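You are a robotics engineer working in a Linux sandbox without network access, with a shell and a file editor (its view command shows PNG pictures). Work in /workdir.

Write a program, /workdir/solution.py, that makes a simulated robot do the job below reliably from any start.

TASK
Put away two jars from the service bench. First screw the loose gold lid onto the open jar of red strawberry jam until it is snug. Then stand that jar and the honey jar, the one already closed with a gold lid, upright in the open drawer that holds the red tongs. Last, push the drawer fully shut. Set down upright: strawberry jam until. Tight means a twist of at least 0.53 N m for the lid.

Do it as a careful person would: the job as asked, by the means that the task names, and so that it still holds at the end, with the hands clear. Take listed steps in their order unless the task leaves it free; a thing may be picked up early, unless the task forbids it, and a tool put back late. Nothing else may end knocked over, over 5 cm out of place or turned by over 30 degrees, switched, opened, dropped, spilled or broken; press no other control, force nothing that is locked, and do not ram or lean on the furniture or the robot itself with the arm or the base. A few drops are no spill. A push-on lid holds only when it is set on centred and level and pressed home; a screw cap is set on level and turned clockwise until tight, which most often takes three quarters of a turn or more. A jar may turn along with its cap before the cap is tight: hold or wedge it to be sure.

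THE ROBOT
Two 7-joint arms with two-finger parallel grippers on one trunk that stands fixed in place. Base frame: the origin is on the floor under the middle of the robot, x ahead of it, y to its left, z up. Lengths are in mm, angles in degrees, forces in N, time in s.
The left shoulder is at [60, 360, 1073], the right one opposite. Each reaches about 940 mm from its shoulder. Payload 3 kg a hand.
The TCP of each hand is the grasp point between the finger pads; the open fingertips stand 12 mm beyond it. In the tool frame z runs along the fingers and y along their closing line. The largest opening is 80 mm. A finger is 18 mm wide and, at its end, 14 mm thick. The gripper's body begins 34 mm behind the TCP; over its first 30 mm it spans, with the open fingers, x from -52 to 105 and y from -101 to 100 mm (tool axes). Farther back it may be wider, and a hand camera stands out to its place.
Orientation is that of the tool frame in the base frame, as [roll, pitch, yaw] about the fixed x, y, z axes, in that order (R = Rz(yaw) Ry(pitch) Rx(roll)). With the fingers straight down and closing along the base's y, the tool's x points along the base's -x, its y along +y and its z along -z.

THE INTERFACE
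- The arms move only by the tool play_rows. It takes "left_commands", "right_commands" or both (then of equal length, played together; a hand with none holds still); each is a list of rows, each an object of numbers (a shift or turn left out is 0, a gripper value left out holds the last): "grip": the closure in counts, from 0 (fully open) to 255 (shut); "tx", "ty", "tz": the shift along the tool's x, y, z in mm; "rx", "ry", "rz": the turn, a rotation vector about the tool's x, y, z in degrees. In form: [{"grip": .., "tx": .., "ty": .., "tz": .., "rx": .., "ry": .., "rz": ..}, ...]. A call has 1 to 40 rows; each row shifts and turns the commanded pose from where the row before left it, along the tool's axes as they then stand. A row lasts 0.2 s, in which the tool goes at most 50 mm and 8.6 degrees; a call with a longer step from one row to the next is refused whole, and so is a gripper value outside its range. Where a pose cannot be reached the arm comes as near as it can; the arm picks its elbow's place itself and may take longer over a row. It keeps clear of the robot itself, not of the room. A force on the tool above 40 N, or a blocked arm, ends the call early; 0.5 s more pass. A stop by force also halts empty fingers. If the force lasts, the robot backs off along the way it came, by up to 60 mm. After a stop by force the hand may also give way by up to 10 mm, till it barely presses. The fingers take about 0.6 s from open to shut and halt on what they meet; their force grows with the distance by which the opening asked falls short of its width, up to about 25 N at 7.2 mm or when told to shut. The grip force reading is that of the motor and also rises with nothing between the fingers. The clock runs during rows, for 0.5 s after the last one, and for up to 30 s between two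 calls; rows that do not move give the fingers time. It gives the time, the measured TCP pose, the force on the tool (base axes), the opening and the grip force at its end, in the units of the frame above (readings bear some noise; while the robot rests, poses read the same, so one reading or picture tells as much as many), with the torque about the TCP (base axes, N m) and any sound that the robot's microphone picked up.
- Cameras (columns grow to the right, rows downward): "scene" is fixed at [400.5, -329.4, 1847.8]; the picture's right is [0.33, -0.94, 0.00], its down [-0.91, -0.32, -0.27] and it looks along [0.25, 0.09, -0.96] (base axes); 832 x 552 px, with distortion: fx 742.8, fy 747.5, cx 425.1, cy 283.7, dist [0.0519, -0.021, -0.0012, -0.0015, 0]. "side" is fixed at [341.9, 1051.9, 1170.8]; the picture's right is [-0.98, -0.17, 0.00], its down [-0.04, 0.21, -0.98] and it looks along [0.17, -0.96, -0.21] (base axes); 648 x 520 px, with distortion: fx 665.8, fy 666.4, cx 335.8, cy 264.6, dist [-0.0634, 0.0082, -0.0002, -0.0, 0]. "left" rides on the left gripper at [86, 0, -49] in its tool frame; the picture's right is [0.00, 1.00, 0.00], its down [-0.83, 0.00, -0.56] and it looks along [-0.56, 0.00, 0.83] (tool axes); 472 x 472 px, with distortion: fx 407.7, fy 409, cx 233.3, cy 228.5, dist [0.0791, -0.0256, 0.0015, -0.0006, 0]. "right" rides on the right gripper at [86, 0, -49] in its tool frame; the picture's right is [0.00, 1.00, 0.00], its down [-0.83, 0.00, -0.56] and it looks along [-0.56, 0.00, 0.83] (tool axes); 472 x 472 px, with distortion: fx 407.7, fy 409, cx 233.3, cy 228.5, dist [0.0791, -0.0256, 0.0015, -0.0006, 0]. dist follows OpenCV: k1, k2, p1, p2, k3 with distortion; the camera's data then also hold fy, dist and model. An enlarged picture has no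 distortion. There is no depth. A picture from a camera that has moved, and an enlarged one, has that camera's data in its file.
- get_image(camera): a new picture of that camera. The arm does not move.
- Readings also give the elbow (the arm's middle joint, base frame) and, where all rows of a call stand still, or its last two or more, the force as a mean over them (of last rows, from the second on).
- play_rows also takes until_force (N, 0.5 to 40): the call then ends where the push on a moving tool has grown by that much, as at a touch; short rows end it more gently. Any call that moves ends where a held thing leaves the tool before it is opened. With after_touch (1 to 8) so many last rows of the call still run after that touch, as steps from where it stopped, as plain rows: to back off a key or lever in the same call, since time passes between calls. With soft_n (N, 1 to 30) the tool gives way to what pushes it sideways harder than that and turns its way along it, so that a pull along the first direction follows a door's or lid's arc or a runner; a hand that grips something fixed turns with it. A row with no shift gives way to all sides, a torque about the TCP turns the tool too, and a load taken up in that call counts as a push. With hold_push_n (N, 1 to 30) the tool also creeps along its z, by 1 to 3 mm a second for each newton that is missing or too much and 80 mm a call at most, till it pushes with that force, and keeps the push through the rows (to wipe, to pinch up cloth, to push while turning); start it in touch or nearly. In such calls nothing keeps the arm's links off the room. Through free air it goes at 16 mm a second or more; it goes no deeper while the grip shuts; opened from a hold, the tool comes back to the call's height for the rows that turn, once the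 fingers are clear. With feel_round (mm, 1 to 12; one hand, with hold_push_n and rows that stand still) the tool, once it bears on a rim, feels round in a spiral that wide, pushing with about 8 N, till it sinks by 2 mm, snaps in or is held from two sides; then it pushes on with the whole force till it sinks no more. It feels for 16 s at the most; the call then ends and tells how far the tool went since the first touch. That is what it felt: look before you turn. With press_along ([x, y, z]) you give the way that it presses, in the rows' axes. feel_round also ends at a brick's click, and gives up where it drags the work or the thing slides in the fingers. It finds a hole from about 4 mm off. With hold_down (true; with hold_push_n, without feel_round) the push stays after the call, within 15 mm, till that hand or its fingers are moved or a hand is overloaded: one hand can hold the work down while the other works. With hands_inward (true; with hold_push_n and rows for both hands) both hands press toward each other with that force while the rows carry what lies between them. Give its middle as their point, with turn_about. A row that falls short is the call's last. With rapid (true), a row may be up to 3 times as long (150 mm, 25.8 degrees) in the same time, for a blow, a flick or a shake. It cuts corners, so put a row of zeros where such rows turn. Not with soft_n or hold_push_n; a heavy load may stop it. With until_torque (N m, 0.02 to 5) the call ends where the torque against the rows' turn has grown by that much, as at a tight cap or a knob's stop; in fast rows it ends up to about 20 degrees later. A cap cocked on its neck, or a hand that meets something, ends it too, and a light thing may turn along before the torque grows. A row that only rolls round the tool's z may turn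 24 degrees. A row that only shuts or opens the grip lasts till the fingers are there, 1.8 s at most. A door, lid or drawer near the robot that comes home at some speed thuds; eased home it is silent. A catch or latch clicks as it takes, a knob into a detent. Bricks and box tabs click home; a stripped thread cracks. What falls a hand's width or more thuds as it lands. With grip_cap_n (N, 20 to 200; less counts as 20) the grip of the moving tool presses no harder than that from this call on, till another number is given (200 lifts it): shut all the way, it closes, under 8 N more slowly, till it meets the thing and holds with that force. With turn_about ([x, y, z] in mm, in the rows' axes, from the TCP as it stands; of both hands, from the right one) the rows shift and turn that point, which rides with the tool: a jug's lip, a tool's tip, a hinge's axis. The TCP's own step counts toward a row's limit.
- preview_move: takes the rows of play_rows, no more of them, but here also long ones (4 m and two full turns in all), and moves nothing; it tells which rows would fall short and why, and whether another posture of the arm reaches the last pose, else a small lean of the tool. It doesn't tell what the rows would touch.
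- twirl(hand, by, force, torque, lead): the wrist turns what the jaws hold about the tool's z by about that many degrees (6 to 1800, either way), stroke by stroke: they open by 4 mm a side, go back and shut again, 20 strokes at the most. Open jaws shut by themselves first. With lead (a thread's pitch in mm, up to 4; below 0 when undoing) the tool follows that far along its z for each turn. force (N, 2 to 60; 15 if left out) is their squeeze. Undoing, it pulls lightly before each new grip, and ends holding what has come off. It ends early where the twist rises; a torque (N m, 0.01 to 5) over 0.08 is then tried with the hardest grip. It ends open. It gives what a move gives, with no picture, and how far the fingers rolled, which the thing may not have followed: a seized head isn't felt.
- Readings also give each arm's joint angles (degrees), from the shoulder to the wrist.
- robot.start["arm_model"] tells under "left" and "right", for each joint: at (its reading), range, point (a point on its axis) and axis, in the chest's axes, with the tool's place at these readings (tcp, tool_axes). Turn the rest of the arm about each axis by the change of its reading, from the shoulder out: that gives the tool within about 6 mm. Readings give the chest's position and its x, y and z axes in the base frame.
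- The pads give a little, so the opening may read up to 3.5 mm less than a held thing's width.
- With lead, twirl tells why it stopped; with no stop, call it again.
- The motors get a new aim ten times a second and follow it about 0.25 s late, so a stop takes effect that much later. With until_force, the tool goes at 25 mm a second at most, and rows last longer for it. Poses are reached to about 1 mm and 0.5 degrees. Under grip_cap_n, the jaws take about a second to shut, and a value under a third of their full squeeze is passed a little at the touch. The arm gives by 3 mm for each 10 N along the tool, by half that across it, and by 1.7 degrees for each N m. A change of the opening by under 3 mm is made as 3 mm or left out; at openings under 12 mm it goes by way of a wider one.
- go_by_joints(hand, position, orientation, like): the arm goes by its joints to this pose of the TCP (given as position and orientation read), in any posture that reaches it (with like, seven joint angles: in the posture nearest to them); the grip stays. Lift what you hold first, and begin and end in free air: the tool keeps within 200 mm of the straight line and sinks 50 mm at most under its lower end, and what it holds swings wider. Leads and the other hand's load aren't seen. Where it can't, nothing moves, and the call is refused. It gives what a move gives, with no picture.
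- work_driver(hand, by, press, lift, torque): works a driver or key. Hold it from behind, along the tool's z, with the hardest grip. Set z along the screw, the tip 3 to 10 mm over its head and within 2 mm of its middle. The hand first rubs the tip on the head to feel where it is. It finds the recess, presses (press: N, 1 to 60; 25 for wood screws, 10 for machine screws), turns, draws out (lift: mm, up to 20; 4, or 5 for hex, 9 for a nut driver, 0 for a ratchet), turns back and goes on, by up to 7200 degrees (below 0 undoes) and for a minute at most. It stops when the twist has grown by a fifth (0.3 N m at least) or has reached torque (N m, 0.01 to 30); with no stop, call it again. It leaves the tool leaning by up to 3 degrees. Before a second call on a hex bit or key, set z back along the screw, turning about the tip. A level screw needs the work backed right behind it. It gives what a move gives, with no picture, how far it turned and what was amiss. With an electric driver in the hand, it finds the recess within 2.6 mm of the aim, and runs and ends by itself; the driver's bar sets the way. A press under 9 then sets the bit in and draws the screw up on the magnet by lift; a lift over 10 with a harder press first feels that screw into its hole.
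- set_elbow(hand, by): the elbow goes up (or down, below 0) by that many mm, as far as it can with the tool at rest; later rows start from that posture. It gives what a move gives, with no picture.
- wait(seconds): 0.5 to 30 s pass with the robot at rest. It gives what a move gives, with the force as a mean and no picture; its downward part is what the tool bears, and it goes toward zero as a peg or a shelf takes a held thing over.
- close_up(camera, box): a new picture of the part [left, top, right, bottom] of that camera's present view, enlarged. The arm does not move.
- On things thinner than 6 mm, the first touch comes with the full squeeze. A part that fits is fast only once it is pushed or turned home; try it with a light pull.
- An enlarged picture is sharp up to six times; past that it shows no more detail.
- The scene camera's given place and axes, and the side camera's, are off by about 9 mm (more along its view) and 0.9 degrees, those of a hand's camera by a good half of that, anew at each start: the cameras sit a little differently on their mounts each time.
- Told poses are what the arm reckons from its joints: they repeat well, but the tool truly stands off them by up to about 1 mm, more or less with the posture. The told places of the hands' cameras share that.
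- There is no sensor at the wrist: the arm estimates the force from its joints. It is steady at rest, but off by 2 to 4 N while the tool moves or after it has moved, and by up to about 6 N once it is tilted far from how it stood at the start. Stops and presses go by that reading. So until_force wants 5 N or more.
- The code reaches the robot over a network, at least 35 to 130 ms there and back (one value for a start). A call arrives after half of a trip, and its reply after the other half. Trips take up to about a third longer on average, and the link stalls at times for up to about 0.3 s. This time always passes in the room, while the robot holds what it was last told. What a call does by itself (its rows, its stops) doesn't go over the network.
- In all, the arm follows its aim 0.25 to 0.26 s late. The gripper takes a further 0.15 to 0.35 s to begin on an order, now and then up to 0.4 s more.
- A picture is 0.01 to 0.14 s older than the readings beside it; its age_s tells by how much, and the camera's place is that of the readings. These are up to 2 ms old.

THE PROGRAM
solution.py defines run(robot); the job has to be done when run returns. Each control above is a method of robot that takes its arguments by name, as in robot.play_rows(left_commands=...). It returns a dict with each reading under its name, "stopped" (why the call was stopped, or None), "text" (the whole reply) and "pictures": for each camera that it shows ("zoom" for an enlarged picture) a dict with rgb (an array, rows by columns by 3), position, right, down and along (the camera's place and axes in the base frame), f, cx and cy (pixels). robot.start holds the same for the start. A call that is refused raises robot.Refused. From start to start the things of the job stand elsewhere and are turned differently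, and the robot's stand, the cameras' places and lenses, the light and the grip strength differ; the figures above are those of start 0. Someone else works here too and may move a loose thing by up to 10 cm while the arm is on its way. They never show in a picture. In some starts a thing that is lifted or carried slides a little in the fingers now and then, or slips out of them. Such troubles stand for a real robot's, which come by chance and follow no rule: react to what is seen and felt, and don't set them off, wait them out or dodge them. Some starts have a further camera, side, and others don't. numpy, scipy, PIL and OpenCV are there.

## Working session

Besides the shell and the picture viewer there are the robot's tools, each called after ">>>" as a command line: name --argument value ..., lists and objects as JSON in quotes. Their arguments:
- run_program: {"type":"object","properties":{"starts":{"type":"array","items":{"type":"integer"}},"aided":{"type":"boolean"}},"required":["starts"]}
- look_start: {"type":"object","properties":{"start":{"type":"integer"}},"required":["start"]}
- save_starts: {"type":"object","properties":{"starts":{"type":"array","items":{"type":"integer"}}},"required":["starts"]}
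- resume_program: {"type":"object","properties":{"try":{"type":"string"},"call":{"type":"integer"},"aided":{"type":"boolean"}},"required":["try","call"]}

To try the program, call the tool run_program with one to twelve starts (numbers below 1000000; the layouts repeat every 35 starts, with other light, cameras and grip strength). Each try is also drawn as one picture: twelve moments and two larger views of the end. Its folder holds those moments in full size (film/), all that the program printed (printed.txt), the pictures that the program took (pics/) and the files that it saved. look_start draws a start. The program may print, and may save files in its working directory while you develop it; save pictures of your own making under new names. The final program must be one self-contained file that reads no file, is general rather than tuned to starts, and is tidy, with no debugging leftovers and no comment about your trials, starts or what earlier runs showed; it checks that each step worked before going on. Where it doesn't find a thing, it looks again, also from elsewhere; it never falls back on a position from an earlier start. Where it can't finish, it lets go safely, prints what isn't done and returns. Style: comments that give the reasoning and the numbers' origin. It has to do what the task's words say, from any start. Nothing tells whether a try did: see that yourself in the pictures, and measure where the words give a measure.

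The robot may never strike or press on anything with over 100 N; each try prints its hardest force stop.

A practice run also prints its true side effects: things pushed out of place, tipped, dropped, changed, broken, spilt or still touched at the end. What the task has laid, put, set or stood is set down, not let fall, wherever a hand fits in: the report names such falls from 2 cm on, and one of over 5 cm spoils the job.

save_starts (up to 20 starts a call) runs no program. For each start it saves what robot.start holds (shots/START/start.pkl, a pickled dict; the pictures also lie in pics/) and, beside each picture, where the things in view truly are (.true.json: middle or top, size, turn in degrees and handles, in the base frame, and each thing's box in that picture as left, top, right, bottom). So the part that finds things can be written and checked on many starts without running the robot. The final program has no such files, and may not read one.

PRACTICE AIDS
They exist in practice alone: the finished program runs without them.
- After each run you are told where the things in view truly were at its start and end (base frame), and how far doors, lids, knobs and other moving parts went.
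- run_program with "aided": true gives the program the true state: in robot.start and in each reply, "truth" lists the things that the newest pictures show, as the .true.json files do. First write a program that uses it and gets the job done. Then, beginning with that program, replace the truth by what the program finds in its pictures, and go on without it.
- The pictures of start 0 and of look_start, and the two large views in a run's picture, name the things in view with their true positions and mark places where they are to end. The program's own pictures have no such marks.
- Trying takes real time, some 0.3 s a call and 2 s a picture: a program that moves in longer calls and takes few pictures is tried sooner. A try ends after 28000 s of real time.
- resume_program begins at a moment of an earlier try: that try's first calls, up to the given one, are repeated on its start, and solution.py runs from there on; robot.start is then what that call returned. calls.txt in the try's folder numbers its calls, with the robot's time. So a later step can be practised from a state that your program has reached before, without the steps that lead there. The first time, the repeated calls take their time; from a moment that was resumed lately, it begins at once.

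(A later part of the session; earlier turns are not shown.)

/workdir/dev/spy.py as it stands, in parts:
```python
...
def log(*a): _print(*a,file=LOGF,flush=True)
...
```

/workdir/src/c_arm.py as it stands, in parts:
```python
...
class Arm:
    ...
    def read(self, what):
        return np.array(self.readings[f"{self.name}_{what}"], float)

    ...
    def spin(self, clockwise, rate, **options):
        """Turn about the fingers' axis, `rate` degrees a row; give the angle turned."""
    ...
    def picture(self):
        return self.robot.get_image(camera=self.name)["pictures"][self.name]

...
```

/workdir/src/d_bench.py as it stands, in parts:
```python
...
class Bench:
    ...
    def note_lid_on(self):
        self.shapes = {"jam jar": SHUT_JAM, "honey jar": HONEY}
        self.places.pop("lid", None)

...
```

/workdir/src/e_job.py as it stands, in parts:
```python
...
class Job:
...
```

```bash
cd /workdir && cat src/e_job.py
```

```text
# -------------------------------------------------------------------------- the job

SEATED = 109.0          # height of the lid's top when it rests on the start of the thread
MEETING = np.array([540.0, 0.0, 1200.0])    # midway between the arms, clear of the bench
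OVER_JARS = 1130.0      # a jar that hangs from the TCP at this height clears a standing one
TIGHT = 0.53            # N m, from the task
TWIST_AIM = 0.8         # TIGHT plus twice the error of the wrists' torque estimates
ATTEMPTS = 12


class Job:
    def __init__(self, robot):
        self.robot = robot
        readings = dict(robot.start)
        self.arms = [Arm(robot, readings, name) for name in ("right", "left")]
        self.bench = Bench(self.arms)
        self.close_looks = {}   # thing -> its place as last seen from near by
        self.drawer = None
        self.tongs = None       # points that the tongs cover on the drawer's floor
        self.stowed = {}        # jar -> its place on the drawer's floor
        self.under_way = None   # the jar that has left for the drawer but is not yet seen in it
        self.pushes = 0
        self.steps = [("screw the lid tight", self.close_jam),
                      ("stand the jam jar in the drawer", lambda: self.stow("jam jar")),
                      ("stand the honey jar in the drawer", lambda: self.stow("honey jar")),
                      ("push the drawer shut", self.shut_drawer)]

    def run(self):
        """Work through the steps.  After any trouble, start from a fresh look at the bench."""
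        for attempt in range(ATTEMPTS):
            try:
                self.clear_hands()
                if self.under_way:
                    self.has_arrived(self.look_in_drawer(self.drawer))
                if len(self.stowed) < 2:
                    self.survey(attempt)
                while self.steps:
                    self.steps[0][1]()
                    self.steps.pop(0)
                break
            except (Trouble, self.robot.Refused) as trouble:
                print(f"Trying again: {trouble}.")
        try:
            self.clear_hands()
        except (Trouble, self.robot.Refused) as trouble:
            print(f"Could not draw back: {trouble}.")
        if self.steps:
            print("Not done: " + "; ".join(words for words, _ in self.steps) + ".")

    def clear_hands(self):
        """Put down whatever is held and stand both arms aside."""
        for arm in self.arms:
            if arm.load:
                self.put_down(arm, self.bench.places[arm.load])
            elif arm.read("opening") < 75:
                arm.open()
        # The arm that reaches furthest across leaves first.
        for arm in sorted(self.arms, key=lambda arm: arm.side * arm.position[1], reverse=True):
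            arm.park()

    def other_arm(self, arm):
        return next(other for other in self.arms if other is not arm)

    # ---- looking

    def survey(self, attempt):
        """Find the drawer and the things, from a different stand at each attempt."""
        # With headings 35 degrees apart, the 60 degree pictures overlap and span the bench.
        ahead, aside = ((420, 300), (520, 180), (480, 420))[attempt % 3]
        views = []
        for arm in self.arms:
            pictures = []
            for heading in (-35, 0, 35):
                arm.travel(np.array([ahead, -arm.side * aside, 1340.0]), (arm.side * heading, 0, 0))
                pictures.append(arm.picture())
            if arm.camera_error is None:
                arm.camera_error = mounting_error(pictures, arm.position, arm.axes)
            views += [View(picture, arm.camera_error) for picture in pictures]
            arm.park()
        if self.drawer is None:
            self.measure_drawer(guess_drawer(views))
        self.find_things(views)

    def look_in_drawer(self, drawer):
        arm = min(self.arms, key=lambda arm: apart(arm.shoulder, drawer.origin))
        # Leaning back by 22 degrees turns the camera's slanted view almost straight down.
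        arm.travel(drawer.point(90, 0, 1130), (drawer.bearing, -22, 0))
        view = arm.look()
        arm.park()
        return view

    def measure_drawer(self, guess):
        if guess is None:
            raise Trouble("the red tongs were not seen")
        view = self.look_in_drawer(guess)
        drawer = drawer_fit(view, guess)
        if drawer is None:
            raise Trouble("no open drawer was seen round the tongs")
        self.drawer, self.tongs = drawer, tongs_points(view)
        # From a jar's radius behind the worktop's edge to short of the appliances.
        self.bench.spots = [drawer.point(drawer.edge + depth, left, BENCH_Z)
                            for depth in range(48, 190, 20)
                            for left in range(-800, int(BENCH_END) - 55, 20)]

    def find_things(self, views):
        bench = self.bench
        lids, mouths, capped = (agreed_places(views, shape, self.drawer)
                                for shape in (LID, OPEN_JAM, HONEY))
        # After a mishap the lid may be on or off its jar, whatever was meant.
        if bench.places and not self.stowed:
            if lids and mouths and len(capped) < 2:
                bench.note_lid_off()
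            elif len(capped) >= 2 and not lids:
                bench.note_lid_on()
        if self.stowed:
            seen = {"honey jar": capped}
        elif "lid" in bench.shapes:
            seen = {"lid": lids, "jam jar": mouths, "honey jar": capped}
        else:
            # Shut, the jars look alike from above; each is the one nearer its last place.
            capped = sorted(capped[:2], key=lambda place: apart(place, bench.places["jam jar"])
                            - apart(place, bench.places["honey jar"]))
            seen = {"jam jar": capped[:1], "honey jar": capped[1:]}
        for name, places in seen.items():
            if not places:
                raise Trouble(f"the {name} was not seen")
        for name, places in seen.items():
            # A close look is worth more than a distant one that may only be a little off.
            close = self.close_looks.get(name, places[0])
            bench.places[name] = close if apart(close, places[0]) < 40 else places[0]

    def sight(self, arm, name):
        """Look for a thing near its known place, and note where it stands now."""
        shape, known, start = self.bench.shapes[name], self.bench.places[name], arm.position
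        looks = []
        # A lamp mirrored in a lid or in the jam bleaches it; a step aside gets rid of that.
        for aside in (0, 55, -55):
            if aside:
                arm.move(arm.drawn_in(start + aside * arm.axes[:, 1], arm.angles), within=8)
            # Someone may have moved it by 100 mm.  From near by, a clean outline scores over 0.7.
            found = [(place, score) for place, score in sightings(arm.look(), shape)
                     if score > 0.5 and apart(place, known) < 130]
            if found:
                looks.append(min(found, key=lambda look: apart(look[0], known)))
                if looks[-1][1] > 0.7:
                    break
        if aside:
            arm.move(start)
        if not looks:
            self.close_looks.pop(name, None)
            raise Trouble(f"the {name} is no longer where it was")
        place, _ = max(looks, key=lambda look: look[1])
        self.bench.places[name] = self.close_looks[name] = place
        return place

    def viewpoint(self, arm, name, angles):
        """A pose from which the hand sees a thing closely, with the fingers above all else."""
        grip = self.bench.grip(name, self.bench.places[name], angles)
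        # The jars' tops are at 1007 mm at most; a hand that holds the lid needs 20 mm more.
        height = 1060 if angles[1] or name == "lid" else 1080
        return arm.drawn_in(at_height(grip - 70 * attitude(*angles)[:, 2], height), angles)

    def inspect(self, arm, name, angles):
        """Sight a thing from its viewpoint, following it if it stands off its known place."""
        for _ in range(3):
            known = self.bench.places[name]
            arm.move(self.viewpoint(arm, name, angles), angles)
            if apart(self.sight(arm, name), known) < 20:
                return self.bench.places[name]
        raise Trouble(f"the {name} does not stay in its place")

    def pinpoint(self, arm, name, angles):
        """Sight a thing from opposite sides, so that the camera's errors cancel."""
        first = self.inspect(arm, name, arm.opposite(angles))
        second = self.inspect(arm, name, angles)
        if apart(first, second) > 8:
            raise Trouble(f"the {name} has been moved")
        self.bench.places[name] = (first + second) / 2

    # ---- handling

    def fetch(self, arm, name, angles, exactly=False):
        """Go to a thing, look at it closely, come in along the fingers and grip it."""
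        bench = self.bench
        self.other_arm(arm).park()
        first = arm.opposite(angles) if exactly else angles
        arm.travel(self.viewpoint(arm, name, first), first)
        (self.pinpoint if exactly else self.inspect)(arm, name, angles)
        if not bench.can_grasp(name, arm, bench.places[name], angles, slack=15):
            raise Trouble(f"the {name} stands awkwardly")
        grip = arm.drawn_in(bench.grip(name, bench.places[name], angles), angles)
        if angles[1]:
            arm.move(grip - 60 * attitude(*angles)[:, 2], step=15)
        if arm.feel(grip):
            raise Trouble(f"the {arm.name} hand met something on its way to the {name}")
        self.take_hold(arm, name)

    def take_hold(self, arm, name):
        # The pads give by up to 3.5 mm.
        if abs(arm.close() - self.bench.shapes[name].width) > 5:
            raise Trouble(f"the {name} was missed")
        arm.load = name

    def lower(self, arm, position):
        """Lower the load till it stands, expected with the TCP at this position; let go."""
        # It touches early if it has slid down in the fingers.
        arm.move(position + 14 * UP, step=20)
        if not arm.feel(position - 8 * UP, step=1.2):
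            raise Trouble(f"nothing was felt under the {arm.load}")
        arm.open()
        arm.move(arm.position - 60 * arm.axes[:, 2], step=15, within=8)

    def put_down(self, arm, spot):
        """Set the load down on the bench."""
        name, angles = arm.load, (arm.bearing_to(spot), *arm.angles[1:])
        grip = self.bench.grip(name, spot, angles)
        height = max(arm.position[2], grip[2] + CARRY)
        arm.move(arm.drawn_in(at_height(arm.position, height), arm.angles), step=10)
        arm.move(arm.drawn_in(at_height(grip, height), angles), angles)
        self.lower(arm, grip)
        self.bench.places[name] = self.close_looks[name] = spot

    def make_handy(self, names):
        """Rearrange the bench till an arm that reaches the drawer can work on these things;
        give that arm."""
        arms = [arm for arm in self.arms if self.berth(arm) is not None]
        for _ in range(6):
            plans = [(shifts, arm) for arm in arms
                     if (shifts := self.bench.plan(names, arm)) is not None]
            if not plans:
                break
            shifts, arm = min(plans, key=lambda plan: (len(plan[0]), sum(
                apart(plan[1].shoulder, self.bench.places[name]) for name in names)))
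            if not shifts:
                return arm
            name, mover, angles, spot = shifts[0]
            self.fetch(mover, name, angles)
            self.put_down(mover, spot)
        raise Trouble(f"there is no way to get at the {' and '.join(names)}")

    # ---- the lid

    def close_jam(self):
        bench = self.bench
        arm = self.make_handy([name for name in ("jam jar", "lid") if name in bench.shapes])
        wound_up = arm.wound_up(bench.places["jam jar"])
        if "lid" in bench.shapes:
            self.set_lid_on(arm, wound_up)
        else:
            self.fetch(arm, "jam jar", wound_up, exactly=True)
        # Pressed onto the bench, the jar stays behind till the lid has run down the thread.
        if arm.spin(STROKE, 10, hold_push_n=12) < STROKE - 60:
            raise Trouble("the lid could not be run down")
        self.tighten(arm)

    def set_lid_on(self, arm, angles):
        bench = self.bench
        self.fetch(arm, "lid", bench.grasps("lid", arm)[0], exactly=True)
        arm.move(arm.drawn_in(at_height(arm.position, 1060)), step=15)
        self.pinpoint(arm, "jam jar", angles)
        if not bench.can_grasp("jam jar", arm, bench.places["jam jar"], angles, slack=15):
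            raise Trouble("the jam jar stands awkwardly")
        seat = bench.places["jam jar"] + SEATED * UP
        arm.move(seat + 28 * UP, step=12)
        seat += arm.position - held_lid_fit(arm.look(), arm.position)
        arm.move(seat + 14 * UP, step=6, within=0.7)
        if not arm.feel(seat - 8 * UP, step=1.0):
            raise Trouble("the lid did not meet the jar")
        # A lid that is off centre by more than its play lands on the rim, 7 mm too high.
        if arm.position[2] > seat[2] + 3.5:
            arm.check_load(arm.play([{}] * 4, hold_push_n=8, feel_round=5))
        if arm.position[2] > seat[2] + 3.5:
            raise Trouble("the lid did not go onto the neck")
        bench.note_lid_on()
        arm.load = "jam jar"

    def tighten(self, arm):
        """Lift the jar by its lid into the other hand, and twist."""
        holder = self.other_arm(arm)
        arm.move(arm.position + 20 * UP, step=5)
        # The holder comes in level from its own side, its camera underneath, and takes
        # the glass near its foot with the middle of the pads.
        inward = np.array([0.0, holder.side, 0.0])
        hold = MEETING - 70 * UP - 6 * inward
        beside = hold - 140 * inward
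        aside = beside - 100 * inward + 70 * UP
        holder.swing(aside, (holder.side * 90, 89.9, 0), LEVEL_POSTURE)
        try:
            arm.move(arm.drawn_in(at_height(arm.position, MEETING[2])))
            arm.move(MEETING, (arm.bearing_to(MEETING), 0, arm.side * 45 + 90))
            holder.move(beside)
            holder.move(hold, step=12)
            if holder.close() < JAR_RADIUS:
                self.bench.note_lid_off()
                self.bench.places["lid"], arm.load = self.close_looks["lid"], "lid"
                raise Trouble("the jar did not come along with its lid")
            twist = self.twist(arm, holder)
        finally:
            holder.open()
            if apart(holder.position, aside) > 50:
                holder.move(beside, step=20)
                holder.move(aside)
            holder.park()
        if twist < TIGHT + 0.1:     # the least that the estimate's error allows
            raise Trouble("the lid did not come tight")
        print(f"The lid is tight: it took a twist of {twist:.2f} N m.")

    def twist(self, arm, holder):
        """Turn the lid in small steps till it is tight; give the highest torque reached."""
        def torque():
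            # Both wrists bear the same twist, and their errors are independent.
            return (arm.read("wrist_torque")[2] - holder.read("wrist_torque")[2]) / 2

        # The glass may turn in the holder till it wedges, so a pause in the rise is no end.
        slack, highest = torque(), 0.0
        for _ in range(70):     # 210 degrees, which joint 7 has left
            try:
                arm.spin(3, 1.5)
            except Trouble:
                # The holder may not let go before the lid has been gripped again.
                arm.open()
                self.take_hold(arm, "jam jar")
            highest = max(highest, torque() - slack)
            if highest > TWIST_AIM:
                break
        return highest

    # ---- the drawer

    def berth(self, arm):
        """The roomiest place on the drawer's floor that the arm reaches, or None."""
        drawer, rated = self.drawer, []
        # The wrist passes the worktop's edge at 100 mm, and the open hand the side walls.
        for depth in range(70, int(drawer.edge) - 100, 4):
            for left in range(-140, 141, 10):
                place = drawer.point(depth, left, FLOOR_Z)
                to_tongs = np.linalg.norm(self.tongs[:, :2] - place[:2], axis=1).min(initial=np.inf)
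                room = min(depth - WALL_DEPTH, to_tongs) - JAR_RADIUS
                # The open fingers need 62 mm beside the jar, and the other jar's lid 31.
                if (room > 8 and arm.stretch(place + 100 * UP) < EASY_STRETCH
                        and all(apart(place, other) > 115 for other in self.stowed.values())):
                    rated.append((min(room, 18) - apart(place, arm.shoulder) / 100, tuple(place)))
        return np.array(max(rated)[1]) if rated else None

    def stow(self, name):
        if name in self.stowed:
            return
        bench = self.bench
        arm = next((arm for arm in self.arms if arm.load == name), None)
        if arm is None:
            arm = self.make_handy([name])
            self.fetch(arm, name, bench.grasps(name, arm)[0])
            arm.move(arm.position + CARRY * UP, step=8)
        place = self.berth(arm)
        # The camera faces the robot: on the other side it would hit the worktop.
        bearing = arm.bearing_to(place)
        angles = (bearing, 0, self.drawer.bearing - bearing)
        if arm.position[2] < OVER_JARS and bench.others(name):
            arm.move(arm.drawn_in(at_height(arm.position, OVER_JARS)))
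        self.under_way = name
        arm.move(at_height(place, arm.position[2]), angles)
        self.lower(arm, bench.grip(name, place))
        arm.move(arm.position + 30 * UP)
        if not self.has_arrived(arm.look()):
            raise Trouble(f"the {name} is not seen standing in the drawer")

    def has_arrived(self, view):
        """Whether the jar under way shows its lid level and at its full height over the
        drawer's floor; if so, it is noted as stowed."""
        name = self.under_way
        shape = self.bench.shapes[name]
        for place, _ in sightings(view, shape._replace(top=shape.top + FLOOR_Z - BENCH_Z)):
            depth, left = self.drawer.local(place)
            if (0 < depth < self.drawer.edge + OVERHANG and abs(left) < INNER_HALF
                    and all(apart(place, other) > 50 for other in self.stowed.values())):
                self.stowed[name], self.under_way = at_height(place, FLOOR_Z), None
                del self.bench.places[name]
                return True
        return False

    def shut_drawer(self):
        """Push the drawer half way by its panel, then home by its handle."""
        drawer = self.drawer
        touch = HANDLE_DEPTH - 17       # the bar's radius and half a leaning finger
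        home = touch + drawer.edge + OVERHANG
        # For the last stretch the hand leans, so that the wrist clears the worktop.
        upright, tilted, leaning = ((drawer.bearing, lean, 0) for lean in (0, 12, 28))
        # So low down, an arm works best about 520 mm from its shoulder; much nearer, it
        # folds up.  If one way fails, the next best is taken.
        ways = [(arm, left) for arm in self.arms for left in (-60, 0, 60)
                if arm.stretch(drawer.point(home, left, HANDLE_Z), leaning) < EASY_STRETCH]
        if not ways:
            raise Trouble("the drawer's handle is out of reach")
        ways.sort(key=lambda way: abs(apart(drawer.point(0, way[1], 0), way[0].shoulder) - 520))
        arm, left = ways[self.pushes % len(ways)]
        self.pushes += 1
        self.other_arm(arm).park()

        def push(depth, z, angles, step, force):
            return arm.go(drawer.point(depth, left, z), angles, step, until_force=force)

        # With the drawer far out, a hand as low as the handle would meet the robot's body.
        # Runners and catch take up to 25 N.
        upper = PANEL_Z - 10
        half_way = drawer.edge - 90     # keeps the upright wrist off the worktop's edge
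        arm.travel(drawer.point(-30, left, 800), upright)
        arm.close()
        arm.move(drawer.point(-30, left, upper), step=20)
        try:
            if push(half_way - 9, upper, upright, 6, 33):
                raise Trouble("the drawer sticks")
            before = half_way + touch - 20
            arm.move(drawer.point(before, left, upper), tilted, step=20)
            arm.move(drawer.point(before, left, HANDLE_Z), step=15)
            push(before + 60, HANDLE_Z, leaning, 6, 33)
            push(home - 15, HANDLE_Z, leaning, 6, 33)
            met = push(home + 20, HANDLE_Z, leaning, 1, 25)
            short = home - drawer.local(arm.position)[0]
        finally:
            # Back out from under the worktop before anything else moves the arm.
            depth = min(drawer.local(arm.position)[0] - 10, home - 120)
            arm.move(drawer.point(depth, left, arm.position[2] + 10), step=15, within=15)
        if not met or short > 12:       # the error of the worktop's edge as seen
            raise Trouble("the drawer did not go home")


def run(robot):
    Job(robot).run()
```

```bash
cd /workdir && cat src/a_head.py src/c_arm.py src/d_bench.py
```

```text
"""Screw the lid onto the jam jar, stand both jars in the drawer, push the drawer shut.

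One hand sets the lid on the standing jar and runs it down the thread while pressing
the jar onto the bench.  It then lifts the jar into the other hand, which holds the
glass while the lid is tightened against a measured torque.  Things beyond the reach
of an upright hand are first brought nearer with a leaning one.  All things are found
with the hand cameras, by fitting their known shapes to the pictures.

Lengths are in mm, angles in degrees, forces in N, all in the robot's base frame.
"""
import copy
from collections import namedtuple

import cv2
import numpy as np
from scipy.ndimage import map_coordinates
from scipy.spatial.transform import Rotation

UP = np.array([0.0, 0.0, 1.0])

# The bench and its drawer, triangulated from hand-camera pictures.
BENCH_Z = 900.0
SLAB_Z = 868.0          # underside of the worktop
BENCH_END = 265.0       # left end of the worktop, from the drawer's middle
FLOOR_Z = 610.0         # inside of the drawer
WALL_Z = 683.0          # top of the drawer's walls
PANEL_Z = 719.0         # top of its front panel
HANDLE_Z = 645.0
# Depths behind the outer face of the front panel.
HANDLE_DEPTH = -39.0    # axis of the 12 mm bar
PANEL_DEPTH = 17.0
WALL_DEPTH = 30.0       # inner face of the front wall
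OVERHANG = 43.0         # the worktop's edge stands this far before a shut panel
# Half widths: between the side walls, over them, and of the panel.
INNER_HALF, OUTER_HALF, PANEL_HALF = 207.0, 219.0, 245.0

# The things, as measured.  `top` is the height of the lid's top or of the jar's rim and
# `width` the diameter there.  `tips` is how low the fingertips go to hold that part: just
# clear of the bench or of the jar's shoulder, on which they would drag the jar as they open.
Shape = namedtuple("Shape", "top width tips")
LID = Shape(top=14.0, width=60.5, tips=3.0)
OPEN_JAM = Shape(top=103.0, width=55.0, tips=91.5)
SHUT_JAM = Shape(top=107.0, width=60.5, tips=95.0)
HONEY = Shape(top=99.0, width=59.5, tips=84.0)
LID_HEIGHT = 14.0
JAR_RADIUS = 36.0


class Trouble(Exception):
    """A step did not work; the job looks again and retries."""


def unit(bearing):
    """Level unit vectors at these angles from the x axis."""
    turn = np.radians(bearing)
    return np.stack([np.cos(turn), np.sin(turn), 0 * turn], -1)


def at_height(point, z):
    return np.array([point[0], point[1], z], float)


def apart(a, b):
    """Level distance between two points."""
    return float(np.hypot(a[0] - b[0], a[1] - b[1]))


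def circle(centre, radius, count):
    return centre + radius * unit(np.linspace(0, 360, count, endpoint=False))


class Drawer(namedtuple("Drawer", "origin bearing edge")):
    """Middle of the front panel's outer face (on the floor), the direction in which
    the drawer shuts, and the depth of the worktop's edge behind that face."""

    def point(self, depth, left, z):
        depth, left, z = (np.asarray(v, float)[..., None] for v in (depth, left, z))
        return (self.origin + depth * unit(self.bearing)
                + left * unit(self.bearing + 90) + z * UP)

    def local(self, point):
        """Depth and leftward offset of a point."""
        offset = point - self.origin
        return offset @ unit(self.bearing), offset @ unit(self.bearing + 90)


# ----------------------------------------------------------------------------- arms

# From the arm model: the wrist's centre lies 207 mm behind the TCP and 88 mm off the
# tool's axis, and at most 719 mm from the shoulder.  The limits keep the elbow bent.
WRIST_BEHIND, WRIST_ASIDE = 207.0, 88.0
EASY_STRETCH, FULL_STRETCH = 695.0, 713.0
LEAST_STRETCH = 400.0   # nearer than this, a leaning hand runs joint 6 into its stop
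# The hand as boxes in the tool frame (low corner, high corner): open fingers, body,
# the block on its back, camera with stalk, last link.
HAND_BOXES = np.array([[[-10, -62, -34], [10, 62, 12]],
                       [[-31, -101, -100], [31, 101, -34]],
                       [[-52, -15, -80], [0, 15, -40]],
                       [[0, -16, -100], [110, 16, -34]],
                       [[-55, -100, -300], [55, 100, -100]]], float)
# The two links before the last lie on the shoulder's side however the hand is spun.
WRIST_BOX = np.array([[0, -95, -270], [150, 95, -145]], float)
LEVEL_POSTURE = [0, 0, 0, 126, 100, 78, -132]   # joints of a hand that points at the other
STROKE = 300.0          # nearly all of joint 7's range; the lid's thread takes about 260
SAFE_Z = 1200.0         # hands pass over everything on the bench at this height
TOUCH = 7.0             # clear of the 2 to 4 N error of the moving force estimate


def attitude(bearing, lean=0.0, spin=0.0):
    """Tool axes: fingers leaning from straight down toward `bearing`, the hand spun
    anticlockwise about them.  An upright hand's camera looks toward bearing + spin."""
    return Rotation.from_euler("ZYZ", [bearing, 180.0 - lean, -spin], degrees=True).as_matrix()


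def hand_clearance(position, angles, points):
    """Least distance between the hand at this pose and any of the points."""
    def to_box(local, box):
        outside = np.maximum(np.maximum(box[0] - local, local - box[1]), 0)
        return np.linalg.norm(outside, axis=1).min()

    if not len(points):
        return np.inf
    local = (points - position) @ attitude(*angles)
    unspun = (points - position) @ attitude(*angles[:2])
    return min(to_box(unspun, WRIST_BOX), *(to_box(local, box) for box in HAND_BOXES))


class Arm:
    """One arm.  Poses are a TCP position and the angles that `attitude` takes; the
    angles are not wrapped, so they also say which way round the wrist turns."""

    def __init__(self, robot, readings, name):
        self.robot, self.readings, self.name = robot, readings, name
        # The arms mirror each other.  Joint 7 lets the right hand spin from -119 to 209
        # degrees off its bearing from the shoulder, the left hand from -209 to 119.
        self.side = 1.0 if name == "right" else -1.0
        model = robot.start["arm_model"][name]
        self.shoulder = np.add(robot.start["chest position"], model["point"][1])
        view = -self.axes[:, 0]
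        self.angles = np.array([np.degrees(np.arctan2(view[1], view[0])), 0.0, 0.0])
        self.camera_error = None
        self.load = None        # name of the thing in the fingers

    def read(self, what):
        return np.array(self.readings[f"{self.name}_{what}"], float)

    @property
    def position(self):
        return self.read("position")

    @property
    def axes(self):
        return Rotation.from_euler("xyz", self.read("orientation"), degrees=True).as_matrix()

    def bearing_to(self, point):
        offset = point[:2] - self.shoulder[:2]
        return float(np.degrees(np.arctan2(offset[1], offset[0])))

    def opposite(self, angles):
        """The attitude half a turn away that lies within joint 7's range."""
        return (*angles[:2], angles[2] + (180 if angles[2] < self.side * 45 else -180))

    def wound_up(self, place):
        """The upright attitude over a place from which a full clockwise stroke starts."""
        return (self.bearing_to(place), 0, self.side * 45 + STROKE / 2)

    def stretch(self, position, angles=(0.0, 0.0, 0.0)):
        """Distance from the shoulder to the wrist's centre at this pose."""
        fingers = attitude(*angles)[:, 2]
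        offset = position - WRIST_BEHIND * fingers - self.shoulder
        along = offset @ fingers
        return float(np.hypot(along, np.linalg.norm(offset - along * fingers) - WRIST_ASIDE))

    def drawn_in(self, position, angles=(0.0, 0.0, 0.0)):
        """The position, moved toward the shoulder as far as the reach demands."""
        while self.stretch(position, angles) > FULL_STRETCH:
            position = position - 2.0 * unit(self.bearing_to(position))
        return position

    def play(self, rows, **options):
        """Play rows, 40 to a call; tell why they were stopped, if they were."""
        for first in range(0, len(rows), 40):
            reply = self.robot.play_rows(
                **{f"{self.name}_commands": rows[first:first + 40]}, **options)
            self.readings.update(reply)
            if reply["stopped"]:
                return reply["stopped"]
        return None

    def go(self, position, angles=None, step=40.0, **options):
        """Go straight to a pose in steps of at most `step` mm; tell why it stopped early."""
        start, first = self.position, self.angles
        last = first if angles is None else np.array(angles, float)
        # What the present attitude lacks of its nominal one is made up along the way.
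        lack = Rotation.from_matrix(attitude(*first).T @ self.axes).as_rotvec()
        swing = abs(last[1] - first[1]) + np.degrees(np.linalg.norm(lack))
        if max(first[1], last[1]) > 0:
            swing += abs(last[0] - first[0]) + abs(last[2] - first[2])
        else:
            swing += abs(last[0] + last[2] - first[0] - first[2])
        # A row may turn 8.6 degrees at most.
        count = int(np.ceil(max(1, np.linalg.norm(position - start) / step, swing / 8.0)))
        # Shorter rows at both ends spare the load a jolt.
        shares = [0.35, 0.7] + [1.0] * (count - 2) + [0.7, 0.35] if count > 2 else [1.0] * count
        parts = np.cumsum([0.0] + shares) / sum(shares)
        places = [start + part * (position - start) for part in parts]
        turns = [first + part * (last - first) for part in parts]
        frames = [attitude(*turn) @ Rotation.from_rotvec((1 - part) * lack).as_matrix()
                  for turn, part in zip(turns, parts)]
        rows = []
        for i in range(len(shares)):
            shift = (places[i + 1] - places[i]) @ frames[i]
            turn = Rotation.from_matrix(frames[i].T @ frames[i + 1]).as_rotvec(degrees=True)
            rows.append(dict(zip(("tx", "ty", "tz", "rx", "ry", "rz"),
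                                 map(float, (*shift, *turn)))))
        stopped = self.play(rows, **options)
        self.angles = last
        if stopped:
            misses = [np.linalg.norm(place - self.position)
                      + 100 * np.linalg.norm(frame - self.axes)
                      for place, frame in zip(places, frames)]
            self.angles = turns[int(np.argmin(misses))]
        self.check_load(stopped)
        return stopped

    def move(self, position, angles=None, step=40.0, within=3.0):
        """Go through free air and end `within` so many mm of the position."""
        if self.load:
            step = min(step, 28.0)      # an easy 140 mm a second
        for _ in range(3):
            stopped = self.go(position, angles, step)
            if stopped:
                raise Trouble(f"the {self.name} arm was stopped: {stopped}")
            if np.linalg.norm(position - self.position) <= within:
                return
        if np.linalg.norm(position - self.position) > max(within, 4.0):
            raise Trouble(f"the {self.name} arm cannot reach {np.round(position)}")

    def swing(self, position, angles, joints=None):
        """Go by the joints, high over the bench.  Straight moves let the elbow drift toward
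        a joint's stop; this brings back the plain posture, with the elbow on top."""
        bearing = self.bearing_to(position)
        if joints is None:
            joints = [self.side * bearing, 20, 0, 80, 0, 80 - angles[1],
                      self.side * (bearing - angles[0] - angles[2])]
        turn = Rotation.from_matrix(attitude(*angles)).as_euler("xyz", degrees=True)
        try:
            reply = self.robot.go_by_joints(
                hand=self.name, position=[float(v) for v in position],
                orientation=turn.tolist(), like=[float(v) for v in joints])
        except self.robot.Refused:
            self.move(position, angles)
            return
        self.readings.update(reply)
        if reply["stopped"]:
            raise Trouble(f"the {self.name} arm was stopped: {reply['stopped']}")
        self.angles = np.array(angles, float)

    def rise(self):
        if self.position[2] < SAFE_Z - 10:
            self.move(self.drawn_in(at_height(self.position, SAFE_Z), self.angles), within=60)

    def travel(self, position, angles):
        """Take the empty hand to a pose from above."""
        self.rise()
        self.swing(self.drawn_in(at_height(position, max(position[2], SAFE_Z)), angles), angles)
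        if position[2] < SAFE_Z:
            self.move(position)

    def park(self):
        """Stand beside the shoulder, out of the other arm's way."""
        place = np.array([300.0, -self.side * 500, 1300])
        if np.linalg.norm(place - self.position) > 20:
            self.travel(place, (0, 0, 0))

    def feel(self, position, force=TOUCH, step=4.0):
        """Creep to a position; tell whether something was touched on the way."""
        return bool(self.go(position, step=step, until_force=force))

    def spin(self, clockwise, rate, **options):
        """Turn about the fingers' axis, `rate` degrees a row; give the angle turned."""
        count = int(np.ceil(clockwise / rate))
        before = self.axes
        stopped = self.play([{"rz": clockwise / count}] * count, **options)
        turn = before.T @ self.axes
        turned = (np.degrees(np.arctan2(turn[1, 0], turn[0, 0])) + 20) % 360 - 20
        self.angles = self.angles - [0.0, 0.0, turned]
        self.check_load(stopped)
        return turned

    def open(self):
        self.load = None
        self.play([{"grip": 0}])

    def close(self):
        """Shut the fingers; give the width that they met."""
        self.play([{"grip": 255}])
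        return float(self.read("opening"))

    def check_load(self, stopped):
        # Everything that is carried here is over 50 mm wide.
        if self.load and (self.read("opening") < 48.0 or "left the tool" in (stopped or "")):
            name, self.load = self.load, None
            raise Trouble(f"the {name} slipped out of the {self.name} hand")

    def picture(self):
        return self.robot.get_image(camera=self.name)["pictures"][self.name]

    def look(self):
        return View(self.picture(), self.camera_error)


# ------------------------------------------------------------------------- planning

Shift = namedtuple("Shift", "name arm angles spot")
LEAST_ROOM = 10.0       # between the hand and a bystander: the error of a distant sighting
LEANS = (0, 20, 35, 50, 62)     # at the last, shoulder, wrist and TCP stand in one line
CARRY = 25.0            # loads travel this far over the bench, so a slip does no harm


class Bench:
    """What stands where on the worktop, and how the hands can get at it."""

    def __init__(self, arms):
        self.arms = arms
        self.places = {}
        self.spots = []         # places along the front edge to which things may be moved
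        self.note_lid_off()

    def note_lid_on(self):
        self.shapes = {"jam jar": SHUT_JAM, "honey jar": HONEY}
        self.places.pop("lid", None)

    def note_lid_off(self):
        self.shapes = {"lid": LID, "jam jar": OPEN_JAM, "honey jar": HONEY}

    def grip(self, name, place, angles=(0.0, 0.0, 0.0)):
        """The TCP's position for holding a thing that stands at a place."""
        lean = np.radians(angles[1])
        # A fingertip ends 12 mm beyond the TCP and is 18 mm wide.
        return place + (self.shapes[name].tips + 12 * np.cos(lean) + 9 * np.sin(lean)) * UP

    def others(self, name):
        return [other for other in self.places if other != name]

    def room(self, name, position, angles):
        """Clearance between the hand and the things other than the named one."""
        points = [circle(self.places[other] + height * UP, radius, 16)
                  for other in self.others(name)
                  for height in np.arange(self.shapes[other].top, 0, -20)
                  for radius in (15, JAR_RADIUS if height < 85 else 31)]
        return hand_clearance(position, angles, np.concatenate(points)) if points else np.inf

    def can_grasp(self, name, arm, place, angles, slack=0.0):
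        """Clearance for coming in along the fingers to a thing at a place, else zero."""
        grip, fingers = self.grip(name, place, angles), attitude(*angles)[:, 2]
        # No lean reaches further than the last, so it is given the benefit of the doubt.
        most = FULL_STRETCH + 20 if angles[1] == LEANS[-1] else EASY_STRETCH + slack
        if not (LEAST_STRETCH if angles[1] else 0) < arm.stretch(grip, angles) < most:
            return 0.0
        room = min(self.room(name, grip - back * fingers, angles) for back in (0, 35, 70))
        return room if room > LEAST_ROOM else 0.0

    def grasps(self, name, arm, leans=(0,)):
        """The attitudes in which the arm can take a thing, best first."""
        place = self.places[name]
        bearing = arm.bearing_to(place)
        rated = []
        for lean in leans:
            # An upright hand must have room in joint 7 to look from the opposite side too.
            # A leaning one keeps its camera on top, clear of the bench.
            for spin in (180,) if lean else (*range(-90, 16, 15), *range(75, 181, 15)):
                angles = (bearing, lean, arm.side * spin)
                room = self.can_grasp(name, arm, place, angles)
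                if room:
                    rated.append((lean + abs(spin) / 20 - min(room, 30), angles))
        return [angles for _, angles in sorted(rated)]

    def is_handy(self, name, arm):
        """Whether the arm can work on the thing with an upright hand."""
        # Fingers that turn above the jam jar sweep 62 mm round it, at the honey's height.
        crowded = (name == "jam jar" and "honey jar" in self.places
                   and apart(self.places[name], self.places["honey jar"]) < 110)
        return not crowded and bool(self.grasps(name, arm))

    def way_is_clear(self, name, arm, angles, spot):
        """Whether a thing can be carried straight to a spot, just over the bench."""
        for part in np.linspace(0.1, 1, 10):
            place = self.places[name] + part * (spot - self.places[name])
            turned = (arm.bearing_to(place), *angles[1:])
            if self.room(name, self.grip(name, place, turned) + CARRY * UP, turned) < LEAST_ROOM:
                return False
            for other in self.others(name):
                least = min(2 * JAR_RADIUS + 20, apart(self.places[name], self.places[other]))
                if other != "lid" and apart(place, self.places[other]) < least:
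                    return False
        return True

    def best_shift(self, name, cost):
        """The cheapest move of a thing to a free spot, by either arm, or None."""
        start = self.places[name]
        # Leaning further, the hand's back would scrape the bench beside the flat lid.
        leans = LEANS[:3] if name == "lid" else LEANS
        holds = [(arm, angles) for arm in self.arms for angles in self.grasps(name, arm, leans)]
        holds.sort(key=lambda hold: hold[1][1])

        def total(spot):
            # Things 125 mm apart leave room for the open fingers, 170 mm for the hand's body.
            gap = min([apart(spot, self.places[other]) for other in self.others(name)] + [170])
            return cost(spot) + apart(spot, start) + 3 * (170 - gap) + (np.inf if gap < 125 else 0)

        for spot in sorted(self.spots, key=total):
            if total(spot) >= cost(start):
                break
            for arm, angles in holds:
                turned = (arm.bearing_to(spot), *angles[1:])
                if (self.can_grasp(name, arm, spot, turned)
                        and self.way_is_clear(name, arm, angles, spot)):
                    return Shift(name, arm, angles, spot)
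        return None

    def next_shift(self, name, arm):
        """A move that brings a thing nearer to being handy for the arm, or None."""
        place = self.places[name]

        def excess(spot):
            return arm.stretch(self.grip(name, spot)) - (EASY_STRETCH - 12)

        def awkward(spot):
            # Costs count as mm of carrying, and outweigh any carry across the bench.
            if excess(spot) > 0:
                return 500 + 4 * excess(spot)
            return 800 if apart(spot, place) < 30 else 0

        shift = self.best_shift(name, awkward)
        if shift:
            return shift
        # It is hemmed in: clear the lanes along which the hands would come.
        lanes = [place - back * unit(each.bearing_to(place))
                 for each in self.arms for back in (0, 80, 160, 240)]

        def in_the_way(spot):
            return 8 * max(0, 200 - min(apart(spot, point) for point in lanes))

        for other in sorted(self.others(name), key=lambda other: -in_the_way(self.places[other])):
            shift = self.best_shift(other, in_the_way)
            if shift:
                return shift
        return None

    def plan(self, names, arm):
        """The moves that make all the named things handy for the arm, or None."""
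        future, shifts = copy.copy(self), []
        while len(shifts) < 6:
            unhandy = [name for name in names if not future.is_handy(name, arm)]
            if not unhandy:
                return shifts
            shift = future.next_shift(unhandy[0], arm)
            if not shift:
                break
            future.places = {**future.places, shift.name: shift.spot}
            shifts.append(shift)
        return None
```

```bash
cd /workdir && cat dev/spy.py; ls dev; cat dev/t6.py | head -60; ls runs/024_start1002 runs/024_start1002/film; ls runs/024_start1002/pics | head -50
```

```text
# ---- development shim: logs calls and stores pictures with the truth
import pickle, sys
SHOTS=[]; LOGF=open('log.txt','w'); MEM={}
_print=print
def log(*a): _print(*a,file=LOGF,flush=True)
def print(*a): log('>>',*a); _print(*a)
def remember(T):
    hon=[np.array(t['centre']) for t in T if t['name']=='honey jar' and 'centre' in t]
    for t in T:
        if t['name'].startswith('strawberry') and 'size' in t: MEM['jam']=t
        if t['name']=='honey jar' and 'size' in t: MEM['honey']=t
        if t['name'].startswith('second') and 'axis' in t: MEM['drawer']=t
    for t in T:
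        if t['name']=='lid' and 'size' in t and not('honey' in MEM and np.linalg.norm(np.subtract(t['centre'],MEM['honey']['centre']))<50): MEM['lid']=t
LAST={}
def tr(o):
    out=[]
    for t in o.get('truth') or []:
        if t['name'][:3] in('str','lid','hon') and 'yaw' in t:
            k=t['name'][:3]
            if k=='lid' and 'honey' in MEM and np.linalg.norm(np.subtract(t['centre'],MEM['honey']['centre']))<50: continue
            v=([int(v) for v in t['centre']],int(t['yaw']),t['tilt'])
            if LAST.get(k)!=v: LAST[k]=v; out.append(f'{k}{v[0]}y{v[1]}t{v[2]}')
    return ' '.join(out)
class Spy:
    def __init__(s,r): s.r=r; s.start=r.start; s.Refused=r.Refused; remember(r.start.get('truth') or []); s.last=dict(r.start)
    def __getattr__(s,n):
        f=getattr(s.r,n)
        def g(**k):
            o=f(**k); fr=sys._getframe(1); st=[]
            while fr and fr.f_code.co_name not in('run','_run'): st.append(fr.f_code.co_name); fr=fr.f_back
            st='<'.join(x for x in st if x not in('play','go','<listcomp>','<genexpr>'))
            remember(o.get('truth') or [])
            if 'left_position' in o: s.last=o
            if n in('get_image','close_up'):
                h=k['camera']; p=dict(list(o['pictures'].values())[0])
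                SHOTS.append(dict(tag=st,cam=h,pic=p,truth=o.get('truth'),mem=dict(MEM),state={a:b for a,b in s.last.items() if a.startswith(('left','right','time'))}))
                tt=[(t['name'][:3],[int(v) for v in t['centre']],t['yaw'],t['tilt']) for t in (o.get('truth') or []) if t['name'][:3] in('str','lid','hon') and 'yaw' in t]
                log('  PIC',len(SHOTS)-1,h,st.replace('picture<','').replace('look<',''),tr(o))
            elif 'left_position' in o:
                h='left' if 'left_commands' in k or k.get('hand')=='left' else 'right'
                snd=[l for l in o['text'].split('\n') if any(w in l for w in('sound','heard','thud','click','crack','short'))]
                log(f"  {o['time_s']:6.1f} {h[0]} {st}",o[h+'_position'],o[h+'_orientation'],'F',o[h+'_wrist_force'],'Tz',o[h+'_wrist_torque'][2],'op',o[h+'_opening'],o[h+'_grip_force'],'q',[int(v) for v in o[h+'_joint angles']],('STOP '+o['stopped'].split('):')[-1][:110]) if o['stopped'] else '',*snd,tr(o) if h=='right' or 1 else '')
            return o
        return g
_run=run
def run(robot):
    try: _run(Spy(robot))
    finally: pickle.dump(SHOTS,open('shots.pkl','wb'))
a.png
b.png
ba0.py
ba1.py
ba2.py
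build.sh
camerr.pkl
col.py
collect.py
d1.png
d2.png
d3.png
d4.png
drop.py
e_job_before.py
exp_t.py
ferr.pkl
final_024.py
fing.py
fing2.py
fing3.py
geo.py
lay.py
lg.sh
m0.png
m1.png
m2.png
m3.png
montage.py
plan.py
push.py
rel.py
show.py
slide.py
spy.py
stub.py
t1.py
t2.py
t3.py
t4.py
t5.py
t6.py
t7.py
tab.py
v2.py
v3.py
v4.py
v5.py
v6.py
v7.py
v8.py
vis.py
xlib.py
def run(robot):
    job=Job(robot); job.arms[0].angles=np.array([90.,25,0])
    job.bench.note_lid_on(); job.stowed={'jam jar':np.array([470.,-89,610])}; job.steps=job.steps[2:]
    job.run()
runs/024_start1002:
calls.txt
film
film.png
pics
printed.txt
solution.py

runs/024_start1002/film:
00_0s.png
01_23s.png
02_45s.png
03_70s.png
04_95s.png
05_129s.png
06_155s.png
07_201s.png
08_247s.png
09_308s.png
10_364s.png
11_433s.png
000_left.json
000_left.png
000_right.json
000_right.png
000_scene.json
000_scene.png
000_side.json
000_side.png
006_right.json
006_right.png
008_right.json
008_right.png
011_right.json
011_right.png
014_left.json
014_left.png
017_left.json
017_left.png
019_left.json
019_left.png
024_right.json
024_right.png
032_right.json
032_right.png
045_right.json
045_right.png
047_right.json
047_right.png
050_right.json
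050_right.png
054_left.json
054_left.png
056_left.json
056_left.png
058_left.json
058_left.png
065_right.json
065_right.png
083_right.json
083_right.png
086_right.json
086_right.png
088_right.json
088_right.png
090_right.json
090_right.png
098_right.json
098_right.png
100_right.json
100_right.png
```

```bash
cd /workdir && cat > dev/t8.py <<'EOF'
def run(robot):
    job=Job(robot); arm,holder=job.arms
    job.bench.note_lid_on(); arm.load='jam jar'
    def show(tag):
        log(tag,'armT',arm.read('wrist_torque'),'holT',holder.read('wrist_torque'),'armF',arm.read('wrist_force'),'holF',holder.read('wrist_force'),'op',arm.read('opening'),holder.read('opening'))
    show('start')
    for i in range(45):
        try:
            arm.spin(3,1.5)
        except Trouble as t:
            log('TROUBLE',t); show(i); break
        show(i)
    arm.picture(); holder.picture()
    robot.get_image(camera='scene')
EOF
cat src/a_head.py src/b_vision.py src/c_arm.py src/d_bench.py src/e_job.py dev/t8.py dev/spy.py > solution.py
```

```text
(no output)
```

>>> resume_program --try "024_start1002" --call 98 --aided true

```text
start 1002: the program ran to its end; ended at 235 s after 48 calls; force stops 0; side effects: spare jam is still touched; spare jam/cap is still touched; picture: runs/026_start1002/film.png
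truly, at the start (base frame, mm): strawberry jam jar middle [935.0, -559.0, 951.0], turned 108.0 degrees; honey jar middle [911.0, -310.0, 948.0], turned -73.0 degrees; second left service bench drawer middle [829.0, -173.0, 626.0], slid to 240.0 (shut 0.0, open 655.0)
truly, at the end (base frame, mm): strawberry jam jar middle [540.0, 1.0, 1141.0], turned -20.0 degrees; honey jar middle [911.0, -310.0, 948.0], turned -73.0 degrees; second left service bench drawer middle [829.0, -173.0, 626.0], slid to 240.0 (shut 0.0, open 655.0); lid middle [540.0, 2.0, 1189.0], turned 141.0 degrees
truly, parts that move: second left service bench drawer slides from 0 (shut) to 655 (open) mm: 240 at the start, 240 to 240 on the way, 240 at the end; sandwich press switch turns from -7 (shut) to 7 (open) degrees: -7 at the start, -7 to -7 on the way, -7 at the end; sandwich press lid turns from 0 (shut) to 100 (open) degrees: -0 at the start, -0 to -0 on the way, -0 at the end; top left service bench drawer slides from 0 (shut) to 655 (open) mm: 0 at the start, 0 to 0 on the way, 0 at the end
```

```bash
cd /workdir && grep -v '^  ' runs/026_start1002/log.txt | cut -c1-200; grep STOP runs/026_start1002/log.txt | cut -c1-400; tail -5 runs/026_start1002/log.txt | cut -c1-300
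```

```text
start armT [ 0.23 -0.14 -0.09] holT [-0.49 -0.36 -0.2 ] armF [ 1.5 -0.4 -3.1] holF [-0.5  1.4  0.1] op 59.6 69.3
0 armT [ 0.24 -0.08  0.17] holT [-0.49 -0.26 -0.42] armF [ 0.3 -1.2 -2.8] holF [0.  1.5 0.1] op 59.6 69.3
1 armT [0.15 0.03 0.23] holT [-0.48 -0.27 -0.47] armF [ 1.1  0.  -4.4] holF [-0.1  1.5  0.1] op 59.6 69.3
2 armT [ 0.36 -0.02  0.28] holT [-0.53 -0.26 -0.57] armF [-0.4 -1.7 -2.9] holF [0.5 2.  0.3] op 59.6 69.3
3 armT [ 0.19 -0.01  0.44] holT [-0.53 -0.24 -0.74] armF [ 1.  -0.8 -2.5] holF [0.6 1.7 0.5] op 59.6 69.3
4 armT [ 0.25 -0.05  0.53] holT [-0.52 -0.26 -0.83] armF [ 0.6 -1.2 -2.7] holF [0.6 2.1 0.6] op 59.6 69.3
5 armT [ 0.28 -0.04  0.61] holT [-0.65 -0.24 -0.97] armF [ 0.7 -0.8 -2.4] holF [0.8 2.  0.3] op 59.6 69.3
6 armT [ 0.27 -0.07  0.69] holT [-0.67 -0.2  -1.01] armF [ 1.3 -2.3 -3.3] holF [-0.3  1.5  0.4] op 59.6 69.2
7 armT [ 0.23 -0.11  0.7 ] holT [-0.75 -0.22 -0.93] armF [ 2.4 -2.8 -3.6] holF [-1.5  2.8  0.5] op 59.6 69.2
8 armT [-0.01  0.04  0.61] holT [-0.62 -0.17 -0.75] armF [ 0.5 -0.5 -2.8] holF [-0.1  1.9  0.3] op 59.9 69.2
9 armT [0.13 0.01 0.57] holT [-0.67 -0.14 -0.62] armF [ 1.3 -2.2 -3.1] holF [-1.1  1.8  0.3] op 60.2 69.2
10 armT [0.23 0.06 0.37] holT [-0.63 -0.18 -0.39] armF [ 0.7 -3.6 -2. ] holF [-1.6  1.8  1.1] op 60.3 69.2
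11 armT [0.11 0.09 0.36] holT [-0.62 -0.14 -0.3 ] armF [ 1.1 -2.2 -2.5] holF [-1.4  1.6  1.1] op 60.3 69.2
12 armT [0.25 0.08 0.27] holT [-0.64 -0.1  -0.2 ] armF [ 0.9 -1.9 -1.2] holF [-1.   0.2  1.1] op 60.3 69.2
13 armT [ 0.2  -0.07  0.26] holT [-0.53 -0.24 -0.23] armF [ 0.3 -1.  -1.9] holF [-0.8  0.2  0.8] op 60.1 69.2
14 armT [0.11 0.23 0.08] holT [-0.47 -0.21 -0.07] armF [ 2.1 -0.1 -0.6] holF [-0.3  0.5  0.5] op 59.6 69.2
15 armT [0.09 0.05 0.47] holT [-0.35 -0.29 -0.51] armF [ 0.9 -0.9 -0.2] holF [0.  1.1 0.9] op 59.4 69.2
16 armT [0.09 0.07 0.73] holT [-0.56 -0.25 -0.75] armF [-0.7 -1.6 -0.3] holF [0.5 2.2 0.5] op 59.5 69.2
17 armT [0.32 0.13 0.7 ] holT [-0.59 -0.23 -0.7 ] armF [ 0.3 -2.9 -0.6] holF [-0.5  1.8  0.1] op 59.4 69.2
18 armT [0.13 0.11 0.73] holT [-0.61 -0.35 -0.72] armF [ 1.2 -2.4 -0.1] holF [-1.5  2.   0. ] op 59.4 69.2
19 armT [0.15 0.11 0.64] holT [-0.67 -0.15 -0.74] armF [ 0.8 -2.3  0.6] holF [ 0.7  0.8 -0.8] op 60.1 69.2
20 armT [0.2  0.11 0.54] holT [-0.66 -0.14 -0.56] armF [ 0.9 -2.  -0.3] holF [ 0.   0.7 -0.7] op 60.2 69.2
21 armT [0.26 0.22 0.52] holT [-0.66 -0.18 -0.5 ] armF [ 2.4 -2.3 -0.8] holF [-0.1  0.5 -0.8] op 60.5 69.2
22 armT [-0.07 -0.08  0.42] holT [-0.67 -0.27 -0.5 ] armF [-0.4 -0.2  1. ] holF [-0.3  1.3 -0.4] op 60.3 69.2
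23 armT [0.15 0.03 0.37] holT [-0.77 -0.28 -0.5 ] armF [ 2.7 -4.5  0.5] holF [-1.5  2.9 -0.3] op 60.1 69.2
24 armT [0.13 0.15 0.38] holT [-0.78 -0.35 -0.46] armF [ 2.7 -4.5  1.4] holF [-1.9  4.4  0.5] op 59.8 69.2
25 armT [0.15 0.24 0.49] holT [-0.75 -0.37 -0.58] armF [ 2.4 -6.5  0.8] holF [-1.2  4.6  0.8] op 59.6 69.2
26 armT [ 0.14 -0.07  0.62] holT [-0.72 -0.32 -0.86] armF [-0.5 -6.   0.7] holF [-0.7  4.7  0.9] op 59.5 69.2
27 armT [0.01 0.1  0.57] holT [-0.82 -0.29 -0.82] armF [ 1.  -4.7  0.2] holF [-0.7  4.3 -0.2] op 59.6 69.2
28 armT [-0.08  0.32  0.76] holT [-0.71 -0.17 -0.95] armF [ 1.7 -6.3  0.5] holF [-0.4  5.8  0.8] op 59.8 69.3
29 armT [-0.04  0.19  0.75] holT [-0.5  -0.33 -0.84] armF [ 0.4 -3.9  1.1] holF [-0.6  3.4  0.8] op 60.1 69.6
30 armT [0.17 0.18 0.59] holT [-0.43 -0.32 -0.81] armF [ 2.8 -1.3  0.3] holF [-0.4  0.8  0.6] op 60.1 69.6
31 armT [0.2  0.12 0.42] holT [-0.36 -0.23 -0.44] armF [ 1.9 -0.3  0.6] holF [-1.9  0.7  0.9] op 60.2 69.6
32 armT [0.12 0.12 0.4 ] holT [-0.35 -0.23 -0.55] armF [ 0.1 -1.3  0.8] holF [-0.3  2.6  1.3] op 60.1 69.6
33 armT [0.22 0.08 0.43] holT [-0.45 -0.01 -0.63] armF [ 0.1 -3.3  2.2] holF [-0.7  3.6  1.1] op 60.1 69.6
34 armT [0.15 0.   0.7 ] holT [-0.51 -0.04 -0.89] armF [ 0.6 -2.7  0.9] holF [0.2 3.7 0.5] op 59.9 69.6
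35 armT [0.28 0.1  0.59] holT [-0.62 -0.08 -0.89] armF [-1.5 -4.   2. ] holF [ 1.5  4.  -0.2] op 59.5 69.6
36 armT [0.1  0.07 0.79] holT [-0.43 -0.02 -1.21] armF [-1.2 -3.6  0.9] holF [2.8 3.2 0.7] op 59.5 69.6
37 armT [0.   0.09 1.04] holT [-0.34 -0.02 -1.44] armF [ 0.2 -3.  -0.2] holF [2.4 3.1 1.7] op 59.5 69.6
38 armT [0.24 0.07 0.94] holT [-0.39 -0.02 -1.4 ] armF [-1.5 -1.7  1.4] holF [2.7 1.5 1.3] op 59.9 69.9
39 armT [0.24 0.13 0.99] holT [-0.4  -0.05 -1.25] armF [-1.  -0.3  0.1] holF [1.6 0.6 1. ] op 60.2 69.9
40 armT [0.13 0.19 0.84] holT [-0.34 -0.08 -1.07] armF [-0.5  1.1  1.6] holF [1.2 0.4 0.9] op 60.3 69.9
41 armT [0.28 0.25 0.71] holT [-0.31 -0.08 -0.92] armF [0.5 0.2 0.8] holF [ 0.3 -1.2  0.5] op 60.3 69.9
42 armT [0.31 0.01 0.49] holT [-0.34 -0.07 -0.76] armF [-0.4 -0.8  0.3] holF [-0.4 -0.9  0.5] op 60.1 69.9
43 armT [0.25 0.02 0.51] holT [-0.38 -0.04 -0.79] armF [-1.1 -0.6  0.9] holF [ 1.7 -0.8  0.6] op 59.6 69.9
44 armT [0.18 0.05 0.64] holT [-0.39  0.03 -0.87] armF [-2.3 -1.2  0.8] holF [ 2.2 -0.4  0.1] op 59.4 69.9
   234.7 r spin [538.5, 0.4, 1199.5] [-179.8, -0.1, -141.1] F [-2.3, -1.2, 0.8] Tz 0.64 op 59.4 25.5 q [33, 6, 4, 91, 0, 82, -1]  lid[540, 2, 1189]y141t0
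44 armT [0.18 0.05 0.64] holT [-0.39  0.03 -0.87] armF [-2.3 -1.2  0.8] holF [ 2.2 -0.4  0.1] op 59.4 69.9
  PIC 0 right picture 
  PIC 1 left picture 
  PIC 2 scene  
```

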